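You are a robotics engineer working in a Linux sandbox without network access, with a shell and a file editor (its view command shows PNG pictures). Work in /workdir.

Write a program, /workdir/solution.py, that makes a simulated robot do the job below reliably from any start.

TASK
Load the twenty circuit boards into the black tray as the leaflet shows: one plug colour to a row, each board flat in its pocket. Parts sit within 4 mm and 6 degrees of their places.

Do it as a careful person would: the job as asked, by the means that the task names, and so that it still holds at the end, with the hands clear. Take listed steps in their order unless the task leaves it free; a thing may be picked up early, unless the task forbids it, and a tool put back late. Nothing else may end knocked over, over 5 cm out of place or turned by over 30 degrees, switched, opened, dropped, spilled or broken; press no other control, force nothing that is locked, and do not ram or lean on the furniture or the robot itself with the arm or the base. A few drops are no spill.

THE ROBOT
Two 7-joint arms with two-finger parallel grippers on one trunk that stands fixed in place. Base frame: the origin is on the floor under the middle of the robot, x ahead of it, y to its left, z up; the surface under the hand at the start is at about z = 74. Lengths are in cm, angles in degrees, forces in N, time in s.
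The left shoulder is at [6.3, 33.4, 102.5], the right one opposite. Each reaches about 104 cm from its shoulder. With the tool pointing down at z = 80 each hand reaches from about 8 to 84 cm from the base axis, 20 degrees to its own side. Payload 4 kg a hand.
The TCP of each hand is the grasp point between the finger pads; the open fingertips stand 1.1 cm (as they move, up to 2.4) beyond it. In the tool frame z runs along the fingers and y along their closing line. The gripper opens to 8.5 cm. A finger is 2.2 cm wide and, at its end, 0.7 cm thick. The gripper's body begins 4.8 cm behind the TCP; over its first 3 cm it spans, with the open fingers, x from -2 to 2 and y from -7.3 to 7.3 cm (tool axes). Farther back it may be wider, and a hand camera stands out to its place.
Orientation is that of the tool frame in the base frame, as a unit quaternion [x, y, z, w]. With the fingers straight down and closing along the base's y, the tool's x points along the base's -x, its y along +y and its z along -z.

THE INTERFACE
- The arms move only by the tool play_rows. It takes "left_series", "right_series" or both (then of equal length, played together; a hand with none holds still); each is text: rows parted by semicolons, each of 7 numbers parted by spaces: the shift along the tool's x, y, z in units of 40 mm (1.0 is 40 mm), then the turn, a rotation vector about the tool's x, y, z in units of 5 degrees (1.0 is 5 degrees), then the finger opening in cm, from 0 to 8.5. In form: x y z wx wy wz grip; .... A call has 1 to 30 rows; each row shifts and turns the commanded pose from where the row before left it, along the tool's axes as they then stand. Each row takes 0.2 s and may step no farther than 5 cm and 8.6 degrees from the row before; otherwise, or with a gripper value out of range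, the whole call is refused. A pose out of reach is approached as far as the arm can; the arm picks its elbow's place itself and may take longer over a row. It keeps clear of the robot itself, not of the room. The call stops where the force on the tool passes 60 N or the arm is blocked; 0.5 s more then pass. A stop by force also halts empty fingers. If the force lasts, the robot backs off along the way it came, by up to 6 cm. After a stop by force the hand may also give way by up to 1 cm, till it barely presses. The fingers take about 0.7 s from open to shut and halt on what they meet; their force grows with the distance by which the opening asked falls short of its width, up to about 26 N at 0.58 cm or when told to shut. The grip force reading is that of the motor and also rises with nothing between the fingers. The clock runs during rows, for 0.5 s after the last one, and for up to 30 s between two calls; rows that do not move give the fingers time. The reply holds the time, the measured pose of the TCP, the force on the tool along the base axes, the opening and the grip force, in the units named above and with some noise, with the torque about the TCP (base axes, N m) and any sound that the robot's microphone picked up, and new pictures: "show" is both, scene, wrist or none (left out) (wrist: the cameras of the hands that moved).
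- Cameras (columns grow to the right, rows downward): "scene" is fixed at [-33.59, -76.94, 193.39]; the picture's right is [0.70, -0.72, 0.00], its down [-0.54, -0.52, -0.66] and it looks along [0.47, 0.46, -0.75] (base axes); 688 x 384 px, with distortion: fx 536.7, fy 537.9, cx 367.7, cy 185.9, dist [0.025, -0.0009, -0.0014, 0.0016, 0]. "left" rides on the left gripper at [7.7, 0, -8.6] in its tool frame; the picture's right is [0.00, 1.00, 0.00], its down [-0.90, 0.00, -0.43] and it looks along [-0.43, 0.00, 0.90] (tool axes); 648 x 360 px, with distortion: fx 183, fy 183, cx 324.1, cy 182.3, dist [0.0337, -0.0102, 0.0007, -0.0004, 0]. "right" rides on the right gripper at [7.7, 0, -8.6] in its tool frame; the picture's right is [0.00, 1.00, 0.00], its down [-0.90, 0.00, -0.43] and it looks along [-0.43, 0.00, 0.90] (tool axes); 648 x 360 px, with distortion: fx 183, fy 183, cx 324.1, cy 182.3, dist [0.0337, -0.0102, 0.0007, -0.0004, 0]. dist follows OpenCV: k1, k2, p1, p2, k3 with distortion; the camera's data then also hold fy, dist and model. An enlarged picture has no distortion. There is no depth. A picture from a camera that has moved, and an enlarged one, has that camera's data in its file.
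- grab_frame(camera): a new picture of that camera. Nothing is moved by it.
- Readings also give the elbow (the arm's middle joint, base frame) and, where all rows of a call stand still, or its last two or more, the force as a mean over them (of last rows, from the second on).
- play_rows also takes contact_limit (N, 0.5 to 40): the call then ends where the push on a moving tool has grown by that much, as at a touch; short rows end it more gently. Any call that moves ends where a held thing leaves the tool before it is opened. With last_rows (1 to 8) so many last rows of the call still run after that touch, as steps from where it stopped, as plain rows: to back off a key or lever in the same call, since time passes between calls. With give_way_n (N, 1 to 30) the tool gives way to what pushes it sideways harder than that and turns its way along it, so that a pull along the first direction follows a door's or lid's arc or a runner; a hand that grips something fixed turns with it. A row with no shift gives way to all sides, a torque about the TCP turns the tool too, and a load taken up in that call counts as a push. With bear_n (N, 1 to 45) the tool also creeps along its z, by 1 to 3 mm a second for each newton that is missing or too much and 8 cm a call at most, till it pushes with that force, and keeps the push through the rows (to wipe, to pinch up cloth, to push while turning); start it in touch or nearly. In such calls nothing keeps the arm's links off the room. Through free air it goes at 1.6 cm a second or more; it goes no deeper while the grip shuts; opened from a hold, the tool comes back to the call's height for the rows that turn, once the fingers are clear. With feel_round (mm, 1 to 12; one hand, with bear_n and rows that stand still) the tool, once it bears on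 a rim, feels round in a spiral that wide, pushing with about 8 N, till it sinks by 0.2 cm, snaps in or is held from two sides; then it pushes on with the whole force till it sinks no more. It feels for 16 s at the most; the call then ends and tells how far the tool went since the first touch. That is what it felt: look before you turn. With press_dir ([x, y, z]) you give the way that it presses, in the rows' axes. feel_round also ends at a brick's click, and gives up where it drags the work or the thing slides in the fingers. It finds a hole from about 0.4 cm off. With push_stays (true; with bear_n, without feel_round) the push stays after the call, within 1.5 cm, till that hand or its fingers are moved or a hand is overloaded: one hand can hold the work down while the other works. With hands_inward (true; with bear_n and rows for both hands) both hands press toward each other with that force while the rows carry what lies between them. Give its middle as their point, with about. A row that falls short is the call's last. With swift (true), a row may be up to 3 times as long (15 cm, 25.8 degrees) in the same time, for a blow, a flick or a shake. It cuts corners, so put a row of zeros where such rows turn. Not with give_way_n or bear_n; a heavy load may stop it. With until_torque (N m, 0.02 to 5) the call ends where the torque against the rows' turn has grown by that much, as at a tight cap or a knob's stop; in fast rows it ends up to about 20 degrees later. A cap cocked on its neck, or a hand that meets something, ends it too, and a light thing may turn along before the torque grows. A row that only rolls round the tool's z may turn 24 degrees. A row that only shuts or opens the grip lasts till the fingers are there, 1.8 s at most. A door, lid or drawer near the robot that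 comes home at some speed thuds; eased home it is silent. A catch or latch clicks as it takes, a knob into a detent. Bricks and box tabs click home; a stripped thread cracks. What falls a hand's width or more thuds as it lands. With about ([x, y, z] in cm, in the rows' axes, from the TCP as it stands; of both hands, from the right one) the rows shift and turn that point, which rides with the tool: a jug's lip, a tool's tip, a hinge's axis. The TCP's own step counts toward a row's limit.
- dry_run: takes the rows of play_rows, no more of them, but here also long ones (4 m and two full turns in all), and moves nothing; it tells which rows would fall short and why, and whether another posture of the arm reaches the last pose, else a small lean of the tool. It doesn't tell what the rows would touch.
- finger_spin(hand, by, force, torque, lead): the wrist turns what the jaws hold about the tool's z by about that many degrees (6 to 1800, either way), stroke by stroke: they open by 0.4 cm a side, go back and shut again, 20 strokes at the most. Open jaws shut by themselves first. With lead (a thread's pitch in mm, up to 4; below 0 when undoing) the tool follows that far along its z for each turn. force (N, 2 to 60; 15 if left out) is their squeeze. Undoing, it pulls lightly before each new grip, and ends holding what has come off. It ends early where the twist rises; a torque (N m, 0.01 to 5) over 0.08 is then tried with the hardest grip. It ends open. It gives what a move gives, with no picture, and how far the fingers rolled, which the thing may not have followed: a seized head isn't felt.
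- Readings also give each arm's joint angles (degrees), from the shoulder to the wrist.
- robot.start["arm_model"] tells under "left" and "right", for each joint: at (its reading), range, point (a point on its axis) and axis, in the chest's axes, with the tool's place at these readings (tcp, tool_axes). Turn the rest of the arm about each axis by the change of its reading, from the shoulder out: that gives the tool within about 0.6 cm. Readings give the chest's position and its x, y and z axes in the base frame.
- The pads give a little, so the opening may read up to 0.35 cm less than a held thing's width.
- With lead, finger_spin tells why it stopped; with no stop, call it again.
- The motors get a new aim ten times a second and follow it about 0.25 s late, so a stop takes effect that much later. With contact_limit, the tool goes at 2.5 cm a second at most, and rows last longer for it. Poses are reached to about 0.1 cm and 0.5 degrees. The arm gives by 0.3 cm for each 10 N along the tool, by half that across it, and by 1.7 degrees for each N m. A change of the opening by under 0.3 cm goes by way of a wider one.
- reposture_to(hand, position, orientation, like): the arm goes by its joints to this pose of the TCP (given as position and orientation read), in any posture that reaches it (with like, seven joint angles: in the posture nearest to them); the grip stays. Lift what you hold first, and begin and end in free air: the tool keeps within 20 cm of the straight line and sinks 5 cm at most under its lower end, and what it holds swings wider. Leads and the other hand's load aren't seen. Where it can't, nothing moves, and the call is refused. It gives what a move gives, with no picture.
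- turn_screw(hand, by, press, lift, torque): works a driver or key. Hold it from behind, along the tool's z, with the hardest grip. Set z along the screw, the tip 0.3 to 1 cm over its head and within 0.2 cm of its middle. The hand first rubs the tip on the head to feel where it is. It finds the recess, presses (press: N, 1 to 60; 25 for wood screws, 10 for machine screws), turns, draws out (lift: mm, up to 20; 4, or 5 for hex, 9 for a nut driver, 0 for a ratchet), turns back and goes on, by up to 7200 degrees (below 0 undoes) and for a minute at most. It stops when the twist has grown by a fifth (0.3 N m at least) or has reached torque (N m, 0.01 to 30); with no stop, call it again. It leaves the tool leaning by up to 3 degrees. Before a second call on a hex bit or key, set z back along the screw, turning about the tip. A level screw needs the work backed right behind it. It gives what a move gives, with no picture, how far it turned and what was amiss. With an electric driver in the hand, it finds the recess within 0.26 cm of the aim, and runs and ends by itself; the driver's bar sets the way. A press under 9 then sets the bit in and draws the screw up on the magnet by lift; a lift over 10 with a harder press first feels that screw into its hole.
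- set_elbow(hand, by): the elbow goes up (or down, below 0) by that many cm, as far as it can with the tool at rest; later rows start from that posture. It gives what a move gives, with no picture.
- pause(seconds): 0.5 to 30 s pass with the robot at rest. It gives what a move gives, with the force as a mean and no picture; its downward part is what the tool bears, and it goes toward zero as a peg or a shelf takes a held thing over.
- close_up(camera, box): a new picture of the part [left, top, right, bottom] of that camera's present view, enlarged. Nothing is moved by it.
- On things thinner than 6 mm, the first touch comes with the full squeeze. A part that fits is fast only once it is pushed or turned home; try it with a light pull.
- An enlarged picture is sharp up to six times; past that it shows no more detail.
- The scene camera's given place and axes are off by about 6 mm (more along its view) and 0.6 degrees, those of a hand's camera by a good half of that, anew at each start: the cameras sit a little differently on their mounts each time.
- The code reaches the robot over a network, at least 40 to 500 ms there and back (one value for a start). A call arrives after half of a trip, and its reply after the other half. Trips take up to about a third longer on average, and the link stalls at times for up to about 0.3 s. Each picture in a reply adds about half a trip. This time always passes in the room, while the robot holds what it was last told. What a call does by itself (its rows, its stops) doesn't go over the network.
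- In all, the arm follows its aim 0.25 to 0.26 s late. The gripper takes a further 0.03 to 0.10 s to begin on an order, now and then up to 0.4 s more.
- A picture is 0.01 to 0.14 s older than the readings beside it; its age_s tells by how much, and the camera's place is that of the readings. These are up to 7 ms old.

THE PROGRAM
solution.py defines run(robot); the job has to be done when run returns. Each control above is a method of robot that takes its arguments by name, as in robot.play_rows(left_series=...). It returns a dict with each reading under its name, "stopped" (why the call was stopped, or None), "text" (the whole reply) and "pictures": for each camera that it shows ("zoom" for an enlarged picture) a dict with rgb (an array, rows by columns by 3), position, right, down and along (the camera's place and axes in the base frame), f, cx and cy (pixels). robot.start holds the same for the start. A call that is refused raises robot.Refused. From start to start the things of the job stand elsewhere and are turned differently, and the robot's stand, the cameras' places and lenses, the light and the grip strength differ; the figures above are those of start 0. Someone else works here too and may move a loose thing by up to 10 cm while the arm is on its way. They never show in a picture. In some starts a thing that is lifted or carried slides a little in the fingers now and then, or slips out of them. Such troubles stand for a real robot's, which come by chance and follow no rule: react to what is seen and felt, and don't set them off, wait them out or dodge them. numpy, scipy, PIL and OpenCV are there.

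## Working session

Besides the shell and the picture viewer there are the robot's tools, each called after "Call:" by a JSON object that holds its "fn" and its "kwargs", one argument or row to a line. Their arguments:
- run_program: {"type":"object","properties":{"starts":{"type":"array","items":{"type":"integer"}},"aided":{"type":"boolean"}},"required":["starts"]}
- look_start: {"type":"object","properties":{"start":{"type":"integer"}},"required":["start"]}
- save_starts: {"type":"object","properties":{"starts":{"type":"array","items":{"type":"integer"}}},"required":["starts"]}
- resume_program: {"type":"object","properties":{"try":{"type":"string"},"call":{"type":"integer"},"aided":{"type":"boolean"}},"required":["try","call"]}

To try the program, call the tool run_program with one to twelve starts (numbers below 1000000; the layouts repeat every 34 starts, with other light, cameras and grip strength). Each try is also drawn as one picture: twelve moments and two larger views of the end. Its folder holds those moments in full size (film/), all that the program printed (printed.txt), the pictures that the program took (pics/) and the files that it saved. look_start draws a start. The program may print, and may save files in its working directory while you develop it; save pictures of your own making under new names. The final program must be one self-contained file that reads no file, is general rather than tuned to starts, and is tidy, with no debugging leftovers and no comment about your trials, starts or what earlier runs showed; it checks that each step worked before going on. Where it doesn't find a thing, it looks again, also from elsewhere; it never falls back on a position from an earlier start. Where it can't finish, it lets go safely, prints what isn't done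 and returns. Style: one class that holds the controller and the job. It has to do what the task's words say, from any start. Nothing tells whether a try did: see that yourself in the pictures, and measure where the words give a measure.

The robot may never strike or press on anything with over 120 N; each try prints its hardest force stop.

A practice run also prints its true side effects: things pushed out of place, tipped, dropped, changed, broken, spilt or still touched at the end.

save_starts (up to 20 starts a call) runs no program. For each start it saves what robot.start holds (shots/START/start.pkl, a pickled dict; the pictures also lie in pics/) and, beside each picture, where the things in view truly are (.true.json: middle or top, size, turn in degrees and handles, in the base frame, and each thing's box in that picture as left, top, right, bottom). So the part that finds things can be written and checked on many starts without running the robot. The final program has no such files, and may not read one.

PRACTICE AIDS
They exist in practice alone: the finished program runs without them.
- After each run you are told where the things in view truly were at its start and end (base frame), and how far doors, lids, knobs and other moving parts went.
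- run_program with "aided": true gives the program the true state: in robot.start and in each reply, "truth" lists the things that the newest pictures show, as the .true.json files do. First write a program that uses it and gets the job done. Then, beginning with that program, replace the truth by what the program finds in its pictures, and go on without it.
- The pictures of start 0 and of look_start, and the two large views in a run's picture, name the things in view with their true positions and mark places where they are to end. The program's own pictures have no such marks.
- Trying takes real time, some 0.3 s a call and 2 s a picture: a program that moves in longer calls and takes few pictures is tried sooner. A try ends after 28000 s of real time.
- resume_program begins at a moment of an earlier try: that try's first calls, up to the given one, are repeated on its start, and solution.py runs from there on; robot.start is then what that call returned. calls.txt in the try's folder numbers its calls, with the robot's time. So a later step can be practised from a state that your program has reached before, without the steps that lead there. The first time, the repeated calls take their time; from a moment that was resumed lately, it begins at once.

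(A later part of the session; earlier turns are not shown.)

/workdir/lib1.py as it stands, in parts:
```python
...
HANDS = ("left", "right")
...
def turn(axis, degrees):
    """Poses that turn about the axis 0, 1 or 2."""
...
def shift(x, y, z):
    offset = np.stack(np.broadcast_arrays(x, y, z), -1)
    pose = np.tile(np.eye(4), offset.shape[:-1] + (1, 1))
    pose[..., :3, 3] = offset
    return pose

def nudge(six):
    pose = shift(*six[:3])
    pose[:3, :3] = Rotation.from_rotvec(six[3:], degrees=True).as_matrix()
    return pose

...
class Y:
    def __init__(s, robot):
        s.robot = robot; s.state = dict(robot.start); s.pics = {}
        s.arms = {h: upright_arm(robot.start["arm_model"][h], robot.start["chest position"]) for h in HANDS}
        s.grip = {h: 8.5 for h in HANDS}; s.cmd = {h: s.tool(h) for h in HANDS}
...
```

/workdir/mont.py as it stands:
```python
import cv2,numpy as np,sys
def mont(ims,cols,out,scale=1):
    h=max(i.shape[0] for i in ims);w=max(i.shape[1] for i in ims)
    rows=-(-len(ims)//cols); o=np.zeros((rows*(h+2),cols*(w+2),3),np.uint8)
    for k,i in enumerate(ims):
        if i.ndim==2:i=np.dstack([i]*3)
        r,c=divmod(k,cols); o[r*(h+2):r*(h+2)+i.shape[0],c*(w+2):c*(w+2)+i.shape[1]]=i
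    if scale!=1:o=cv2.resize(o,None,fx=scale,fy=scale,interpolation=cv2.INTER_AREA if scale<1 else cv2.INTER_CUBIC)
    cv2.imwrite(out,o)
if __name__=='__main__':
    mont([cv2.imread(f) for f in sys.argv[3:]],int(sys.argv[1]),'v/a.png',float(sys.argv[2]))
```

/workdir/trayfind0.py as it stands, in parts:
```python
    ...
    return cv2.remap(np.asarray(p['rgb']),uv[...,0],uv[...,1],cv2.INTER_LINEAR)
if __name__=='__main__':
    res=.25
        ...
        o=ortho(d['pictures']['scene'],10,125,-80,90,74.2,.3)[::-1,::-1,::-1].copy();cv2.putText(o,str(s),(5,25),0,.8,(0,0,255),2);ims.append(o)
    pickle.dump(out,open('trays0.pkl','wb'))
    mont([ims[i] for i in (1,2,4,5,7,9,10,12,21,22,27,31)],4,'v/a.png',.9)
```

View /workdir/v/a.png

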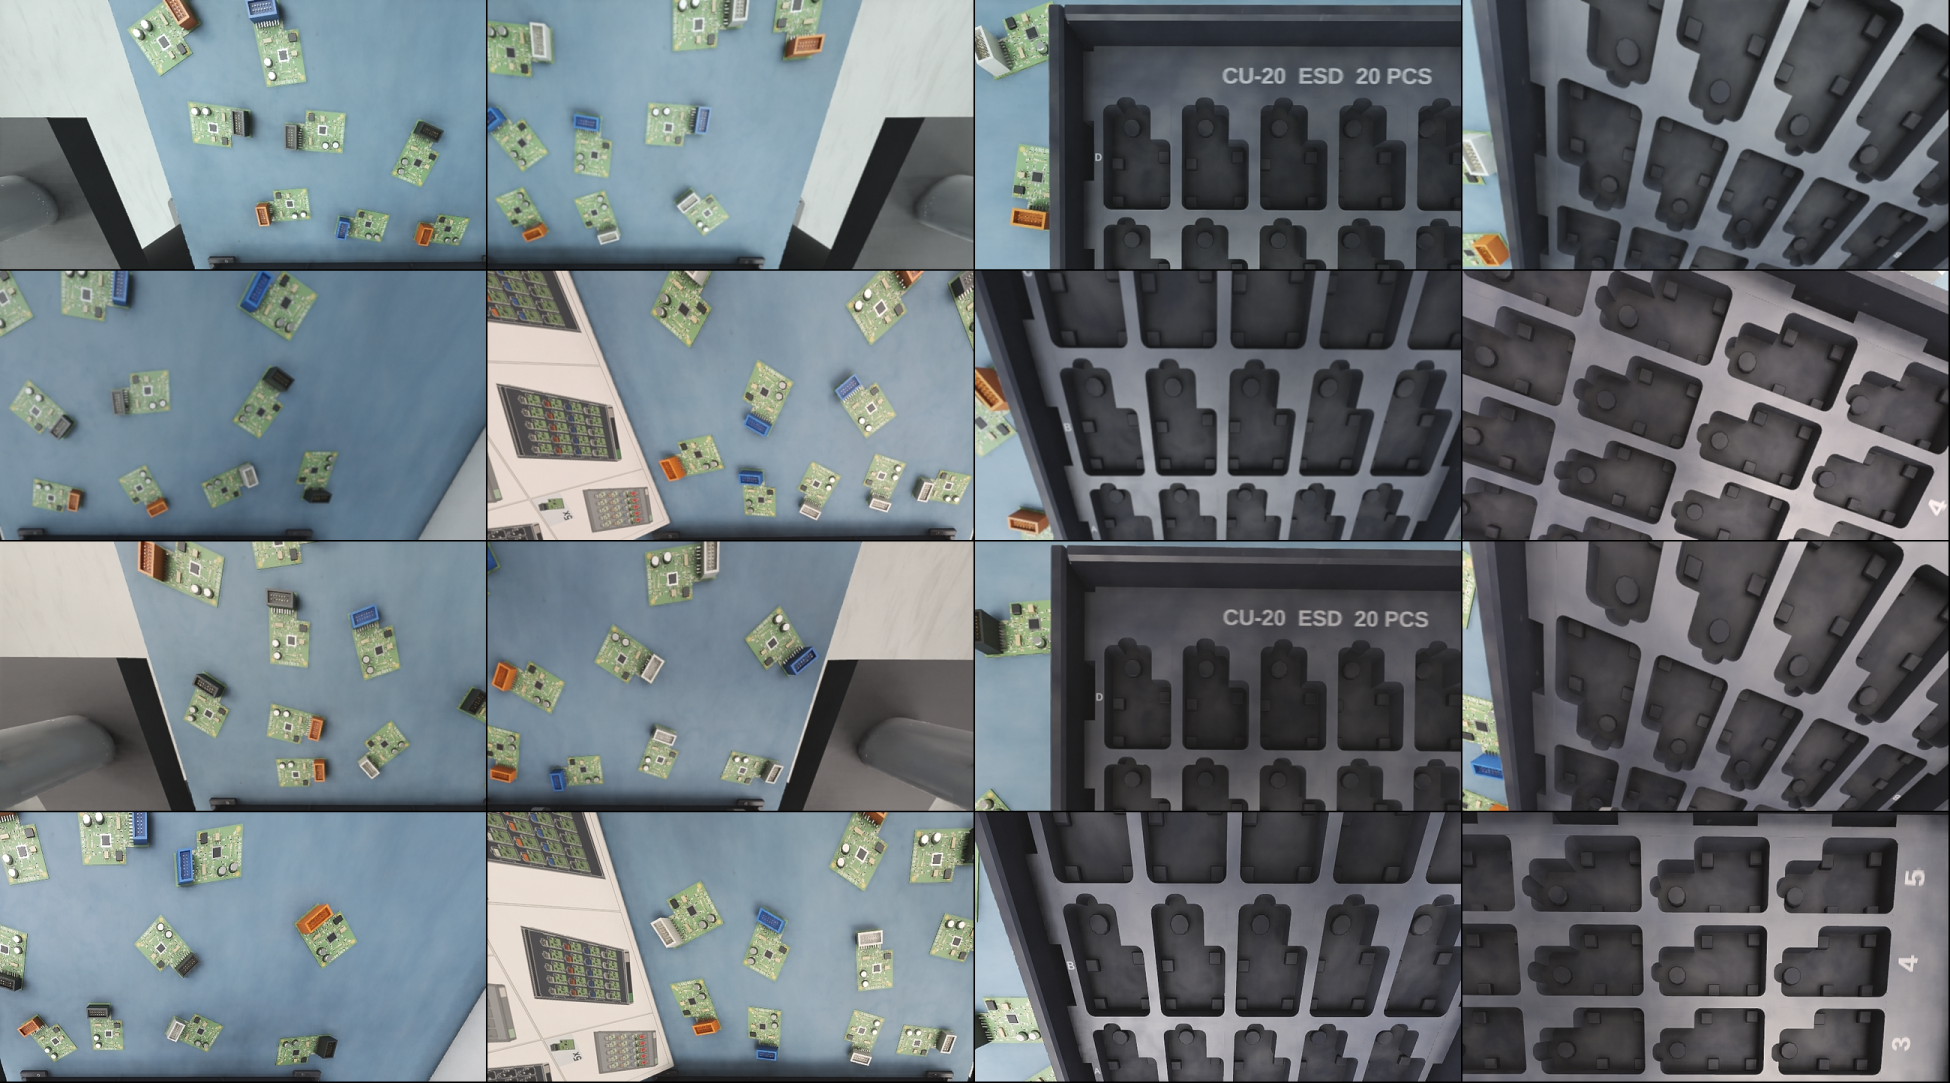

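```bash
cd /workdir; cat > vis1.py <<'E'
from lib1 import *
from scipy.optimize import least_squares
from scipy.ndimage import map_coordinates, gaussian_filter1d
np.set_printoptions(suppress=True,precision=3,linewidth=200)
def campose(p):
    C=shift(*p['position']);C[:3,:3]=Rotation.from_matrix(np.c_[p['right'],p['down'],p['along']]).as_matrix();return C
def apply(T,X): return X@T[:3,:3].T+T[:3,3]
def project(p,C,X):
    c=(X-C[:3,3])@C[:3,:3]; return c[...,:2]/np.maximum(c[...,2:],.1)*p['f']+[p['cx'],p['cy']]
D0=np.array([11.2,7.35,4.89,3.135,1.66,-1.26])
def pocket_marks(D):
    px,py,a,b,nx,ny=D
    E=[]  # x,y,nx,ny (normal toward deck)
    for x in (-3.5,-2,-.5,1,2.3,3.6): E.append((x,b,0,1))
    for x in (-3.5,-2.2,-.9,.4): E.append((x,-b,0,-1))
    for x in (2.4,3.6): E.append((x,ny,0,-1))
    for y in (-1.9,-.95,0,.95,1.9): E.append((-a,y,-1,0))
    E+= [(nx,-1.9,1,0),(a,-.35,1,0),(a,2.2,1,0)]
    E=np.array(E); c=np.array([[(i-1.5)*px,(j-2)*py,0] for i in range(4) for j in range(5)])
    X=(c[:,None]+np.c_[E[:,:2],0*E[:,0]]).reshape(-1,3); N=np.tile(np.c_[E[:,2:],0*E[:,0]],(20,1)); return X,N
def edges(p,C,img,X,N,reach,half=.25):
    Tn=np.cross([0,0,1],N); s=np.linspace(-reach,reach,41); t=np.linspace(-half,half,7)
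    uv=project(p,C,X[:,None,None]+s[None,:,None,None]*N[:,None,None]+t[None,None,:,None]*Tn[:,None,None])
    prof=map_coordinates(img,[uv[...,1],uv[...,0]],order=1,cval=np.nan).mean(2)
    g=np.nan_to_num(gaussian_filter1d(prof,max(1,.04/(s[1]-s[0])),axis=1,order=1,mode='nearest'))
    k=g.argmax(1); r=np.arange(len(k)); ok=np.isfinite(prof).all(1)&(k>1)&(k<39); k=k.clip(1,39)
    a,b,c=g[r,k-1],g[r,k],g[r,k+1]; off=s[k]+(s[1]-s[0])*.5*(a-c)/np.minimum(a-2*b+c,-1e-9)
    st=b/(s[1]-s[0])
    P=X+off[:,None]*N; uv=project(p,C,P); d=project(p,C,P+.1*Tn)-uv; n=np.c_[-d[:,1],d[:,0]]; n/=np.linalg.norm(n,axis=1)[:,None]+1e-9
    return ok,st,uv,n
def calib(P,t0,free=False,D0=D0):
    V=[p for k,p in P.items() if '_t' in k]
    x=np.zeros(18+8)
    def unpack(x): return shift(*t0,78.05)@nudge(x[:6]),{'left':nudge(x[6:12]),'right':nudge(x[12:18])},D0+x[18:24],x[24:26]
    for reach in (.9,.6,.3,.18,.15):
        T,M,D,fs=unpack(x); X,N=pocket_marks(D); obs=[]
        for p in V:
            img=np.asarray(p['rgb']).mean(2); ok,st,uv,n=edges(p,campose(p)@M[p['hand']],img,apply(T,X),N@T[:3,:3].T,reach)
            ok&=st>25; obs.append((p,ok,uv[ok],n[ok]))
        def res(x,split=False):
            T,M,D,fs=unpack(x); X=apply(T,pocket_marks(D)[0])
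            r=[((project(dict(p,f=p['f']*(1+fs[int(p['hand']=='left')]/100)),campose(p)@M[p['hand']],X[ok])-uv)*n).sum(1) for p,ok,uv,n in obs]
            if split: return r
            return np.concatenate(r+[x[6:18]*.3,x[18:24]*(0 if free else 1e3),x[24:]*(0 if free==2 else 1e3)])
        x=least_squares(res,x,loss='cauchy',f_scale=max(.3,reach*2)).x
    r=res(x,True)
    print('tray',x[:3]+[*t0,78.05],x[3:6],'\n L',x[6:12],'R',x[12:18],'\n D',D0+x[18:24],x[24:],[(len(a),round(float(np.median(abs(a))),2)) for a in r if len(a)])
    return unpack(x)
if __name__=='__main__':
    T0=pickle.load(open('trays0.pkl','rb')); out={}
    for s in (4,8,12,17):
        P=pickle.load(open(f'runs/007_start{s}/mypics.pkl','rb'))
        out[s]=calib(P,T0[s][0],1); calib(P,T0[s][0],2)
    pickle.dump(out,open('cal7.pkl','wb'))
E
time python3 vis1.py
```

```text
tray [65.128  0.02  78.458] [ 0.034 -0.021 -0.045] 
 L [ 0.29  -0.064 -0.211 -0.38   0.094 -0.067] R [ 0.025  0.144  0.091 -0.161 -0.158 -0.089] 
 D [11.251  7.393  4.906  3.153  1.695 -1.271] [-0.  0.] [(127, 0.31), (189, 0.27), (214, 0.13), (131, 0.14), (189, 0.09), (127, 0.19), (187, 0.26), (215, 0.22), (132, 0.25), (185, 0.26)]
tray [65.119  0.02  78.458] [ 0.053 -0.016 -0.044] 
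 L [ 0.289 -0.072 -0.268 -0.394  0.092 -0.067] R [ 0.024  0.156  0.15  -0.129 -0.154 -0.088] 
 D [11.243  7.392  4.903  3.152  1.692 -1.27 ] [-0.21   0.268] [(127, 0.3), (189, 0.27), (214, 0.14), (131, 0.13), (189, 0.09), (127, 0.14), (187, 0.27), (214, 0.24), (132, 0.2), (183, 0.25)]
tray [55.055 15.008 78.559] [ 0.02  -0.006 -0.007] 
 L [ 0.601 -0.008 -0.693  0.115  0.043 -0.143] R [ 0.144 -0.276  0.412 -0.221 -0.045  0.493] 
 D [11.165  7.313  4.855  3.116  1.677 -1.255] [ 0. -0.] [(136, 0.11), (206, 0.15), (221, 0.19), (132, 0.23), (193, 0.18), (123, 0.22), (186, 0.15), (207, 0.3), (132, 0.1), (181, 0.22)]
tray [55.062 15.01  78.564] [-0.001 -0.019  0.004] 
 L [ 0.599  0.001 -0.629  0.143  0.049 -0.15 ] R [ 0.141 -0.36   0.179 -0.456 -0.039  0.488] 
 D [11.166  7.311  4.856  3.115  1.682 -1.254] [ 0.942 -0.258] [(136, 0.11), (206, 0.14), (220, 0.21), (132, 0.31), (191, 0.16), (122, 0.32), (186, 0.15), (208, 0.25), (132, 0.1), (181, 0.16)]
tray [55.059 -0.017 78.54 ] [-0.036  0.015 -0.01 ] 
 L [-0.239  0.037 -0.065 -0.128  0.361 -0.252] R [-0.143  0.372  0.345  0.08   0.082 -0.468] 
 D [11.194  7.355  4.884  3.14   1.687 -1.267] [ 0. -0.] [(127, 0.41), (187, 0.13), (214, 0.2), (131, 0.21), (187, 0.1), (127, 0.09), (188, 0.08), (213, 0.13), (132, 0.06), (184, 0.11)]
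tray [55.059 -0.012 78.558] [-0.049 -0.001 -0.018] 
 L [-0.259 -0.04  -0.23  -0.289  0.382 -0.228] R [-0.146  0.401  0.343  0.127  0.085 -0.453] 
 D [11.186  7.358  4.881  3.142  1.682 -1.269] [-0.069  0.485] [(121, 0.37), (165, 0.11), (197, 0.28), (131, 0.39), (188, 0.13), (127, 0.1), (188, 0.09), (213, 0.15), (132, 0.06), (184, 0.15)]
tray [55.08  -9.967 78.46 ] [ 0.056 -0.001  0.048] 
 L [ 0.058  0.1   -0.189  0.236 -0.032 -0.149] R [ 0.113  0.158  0.136  0.153  0.181 -0.176] 
 D [11.217  7.38   4.903  3.156  1.696 -1.279] [-0. -0.] [(124, 0.36), (193, 0.35), (214, 0.16), (132, 0.22), (190, 0.08), (127, 0.12), (186, 0.2), (212, 0.21), (132, 0.13), (187, 0.27)]
tray [55.08  -9.966 78.458] [ 0.054 -0.     0.048] 
 L [ 0.06   0.098 -0.188  0.234 -0.035 -0.15 ] R [ 0.111  0.164  0.162  0.168  0.184 -0.175] 
 D [11.217  7.381  4.903  3.156  1.696 -1.279] [-0.104  0.007] [(124, 0.36), (193, 0.34), (214, 0.16), (132, 0.23), (190, 0.08), (127, 0.12), (186, 0.2), (212, 0.22), (132, 0.14), (187, 0.25)]
real	0m21.677s
user	0m38.300s
sys	0m0.523s
```

```bash
cd /workdir; cat > t2.py <<'E'
from vis1 import *
C=pickle.load(open('cal7.pkl','rb'))
D=np.array([11.2,7.36,4.89,3.14,1.69,-1.27])
for s in (4,8,12,17):
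    P=pickle.load(open(f'runs/007_start{s}/mypics.pkl','rb')); T,M,_,_=C[s]
    X,N=pocket_marks(D);X=apply(T,X)
    for h in HANDS:
        V=[p for k,p in P.items() if h+'_t' in k];obs=[]
        for p in V:
            ok,st,uv,n=edges(p,campose(p)@M[h],np.asarray(p['rgb']).mean(2),X,N,.2);ok&=st>25;obs.append((p,ok,uv[ok],n[ok]))
        for mode in (0,1,2):
          def res(x,split=False):
            r=[]
            for i,(p,ok,uv,n) in enumerate(obs):
                K=campose(p)@M[h]@nudge(x[5+6*i:11+6*i]);c=(X[ok]-K[:3,3])@K[:3,:3];c=c[:,:2]/c[:,2:];r2=(c*c).sum(1)[:,None]
                q=(c*(1+x[0]/100+x[1]/100*r2)*[1,1+x[4]/100]+x[2:4]/183)*p['f']+[p['cx'],p['cy']]
                r.append(((q-uv)*n).sum(1))
            return r if split else np.concatenate(r+[x[:5]*np.array([[1,1,1,1,1],[0,1,1,1,1],[0,0,0,0,0]][mode])*1e3])
          x=least_squares(res,np.zeros(35),loss='cauchy',f_scale=.3).x
          print(s,h,x[:5],[round(float(np.median(abs(a))),2) for a in res(x,True) if len(a)])
        if s==4: print(x[5:].reshape(-1,6))
E
OMP_NUM_THREADS=1 python3 t2.py
```

```text
4 left [ 0.  0.  0. -0. -0.] [0.08, 0.07, 0.09, 0.06, 0.05]
4 left [ 0.112  0.     0.    -0.    -0.   ] [0.08, 0.07, 0.09, 0.06, 0.05]
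4 left [ 0.128  0.09  -0.012  0.242 -0.112] [0.08, 0.07, 0.07, 0.06, 0.04]
[[-0.004 -0.022  0.066  0.028  0.045  0.034]
 [ 0.031 -0.014  0.034  0.076  0.004  0.007]
 [ 0.028  0.07   0.098  0.101 -0.006  0.003]
 [-0.006  0.067  0.088 -0.048 -0.061  0.005]
 [-0.008  0.034  0.083 -0.027 -0.022 -0.002]]
4 right [ 0.  0. -0. -0. -0.] [0.15, 0.19, 0.15, 0.15, 0.15]
4 right [ 0.288  0.    -0.    -0.    -0.   ] [0.15, 0.18, 0.15, 0.15, 0.14]
4 right [-0.224  0.063 -0.497  0.209 -0.222] [0.11, 0.16, 0.14, 0.15, 0.14]
[[-0.105  0.089  0.144  0.116  0.018  0.073]
 [-0.114  0.091  0.128  0.175  0.022  0.069]
 [-0.079  0.086  0.169  0.083  0.     0.061]
 [-0.048  0.001  0.161 -0.085  0.016  0.054]
 [-0.046  0.045  0.156  0.11   0.035  0.068]]
8 left [ 0.  0.  0. -0. -0.] [0.12, 0.2, 0.18, 0.15, 0.16]
8 left [ 0.036  0.     0.    -0.    -0.   ] [0.12, 0.21, 0.18, 0.15, 0.15]
8 left [-1.834  0.065  0.013 -2.046 -0.102] [0.11, 0.17, 0.15, 0.18, 0.14]
8 right [ 0.  0. -0. -0. -0.] [0.07, 0.07, 0.12, 0.06, 0.07]
8 right [ 0.318  0.    -0.    -0.    -0.   ] [0.07, 0.07, 0.11, 0.06, 0.06]
8 right [-1.513  0.066 -0.326 -1.947 -0.019] [0.07, 0.07, 0.09, 0.07, 0.05]
12 left [ 0.  0. -0. -0. -0.] [0.07, 0.06, 0.09, 0.06, 0.05]
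12 left [ 0.036  0.    -0.    -0.    -0.   ] [0.07, 0.06, 0.09, 0.06, 0.05]
12 left [ 0.86   0.089 -0.031  1.394 -0.164] [0.08, 0.06, 0.06, 0.07, 0.04]
12 right [ 0.  0. -0. -0. -0.] [0.08, 0.07, 0.11, 0.05, 0.07]
12 right [ 0.289  0.    -0.    -0.    -0.   ] [0.08, 0.07, 0.11, 0.06, 0.07]
12 right [-0.155  0.084 -0.385 -0.033 -0.134] [0.09, 0.06, 0.07, 0.07, 0.06]
17 left [ 0.  0. -0. -0. -0.] [0.09, 0.11, 0.1, 0.08, 0.09]
17 left [ 0.207  0.    -0.    -0.    -0.   ] [0.09, 0.1, 0.1, 0.09, 0.08]
17 left [-0.221  0.099 -0.095 -0.34  -0.087] [0.09, 0.1, 0.08, 0.1, 0.08]
17 right [ 0.  0. -0. -0. -0.] [0.11, 0.08, 0.12, 0.07, 0.07]
17 right [ 0.354  0.    -0.    -0.    -0.   ] [0.11, 0.08, 0.12, 0.07, 0.07]
17 right [-0.147  0.105 -0.375 -0.174 -0.118] [0.11, 0.09, 0.09, 0.08, 0.06]
```

```bash
cd /workdir; cat > t3.py <<'E'
from vis1 import *
from mont import mont
C=pickle.load(open('cal7.pkl','rb'))
def orth(p,K,F,xr,yr,z,res):
    xs=np.arange(xr[1],xr[0],-res);ys=np.arange(yr[1],yr[0],-res)
    X=apply(F,np.stack(np.broadcast_arrays(xs[:,None],ys[None,:],z),-1));uv=project(p,K,X).astype(np.float32)
    return cv2.remap(p['rgb'],uv[...,0],uv[...,1],cv2.INTER_CUBIC)[:,:,::-1].copy()
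def grid(im,xr,yr,res,step=1):
    for x in range(xr[0],xr[1]+1,step):
        r=int(round((xr[1]-x)/res));cv2.putText(im,str(x),(0,r+4),0,.35,(0,0,255))
        for y in range(yr[0],yr[1]+1,step):
            c=int(round((yr[1]-y)/res));cv2.circle(im,(c,r),1,(0,0,255),-1);cv2.putText(im,str(y),(c-5,im.shape[0]-3),0,.35,(0,0,255))
    return im
if __name__=='__main__':
  ims=[]
  for s in (4,8,12,17):
    P=pickle.load(open(f'runs/007_start{s}/mypics.pkl','rb')); T,M,_,_=C[s]
    for k,p in P.items():
        if '_b' not in k: continue
        K=campose(p)@M[p['hand']]
        for t in p['truth']:
            F=shift(*t['centre'][:2],74)@turn(2,t['yaw']+90)
            uv=project(p,K,apply(F,np.array([[4.6,2.9,2.4],[4.6,-1,2.4],[-4.6,2.9,0],[-4.6,-2.9,0]])))
            if (uv>0).all() and (uv<[648,359]).all(): ims.append((t['name'],s,k,p,K,F,t['size'][2]))
  out=[]
  for col in ('white','orange','blue','black'):
    c=[i for i in ims if i[0].startswith(col) and (i[1],i[3]['hand']) not in ((4,'right'),(8,'left'))]; print(col,len(c))
    if c:
        _,s,k,p,K,F,h=c[0]
        out.append(np.vstack([grid(orth(p,K,F,(1,6),(-4,4),h,.0125),(1,6),(-4,4),.0125),grid(orth(p,K,F,(-5,6),(-4,4),.16,.0125),(-5,6),(-4,4),.0125)]))
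  mont(out,4,'v/a.png')
  P=pickle.load(open(f'runs/007_start17/mypics.pkl','rb')); T,M,_,_=C[17]; T=T.copy();T[2,3]=0
  out=[]
  for k,z,xr,yr in(('left_t0',81.3,(8,34),(0,24)),('left_t0',78.5,(8,34),(0,24)),('right_t3',81.3,(-32,-6),(-24,0))):
    p=P[k];out.append(grid(orth(p,campose(p)@M[p['hand']],T,xr,yr,z,.05),xr,yr,.05,2))
  for s in (4,8,17):
    P=pickle.load(open(f'runs/007_start{s}/mypics.pkl','rb')); T,M,_,_=C[s]; T=T.copy();T[2,3]=0
    p=P['right_s0'];xr,yr=(0,52),(-64,-16);out.append(grid(orth(p,campose(p)@M[p['hand']],T,xr,yr,74,.1),xr,yr,.1,4))
  mont(out,3,'v/b.png')
E
OMP_NUM_THREADS=1 python3 t3.py
```

```text
white 4
orange 3
blue 4
black 2
```

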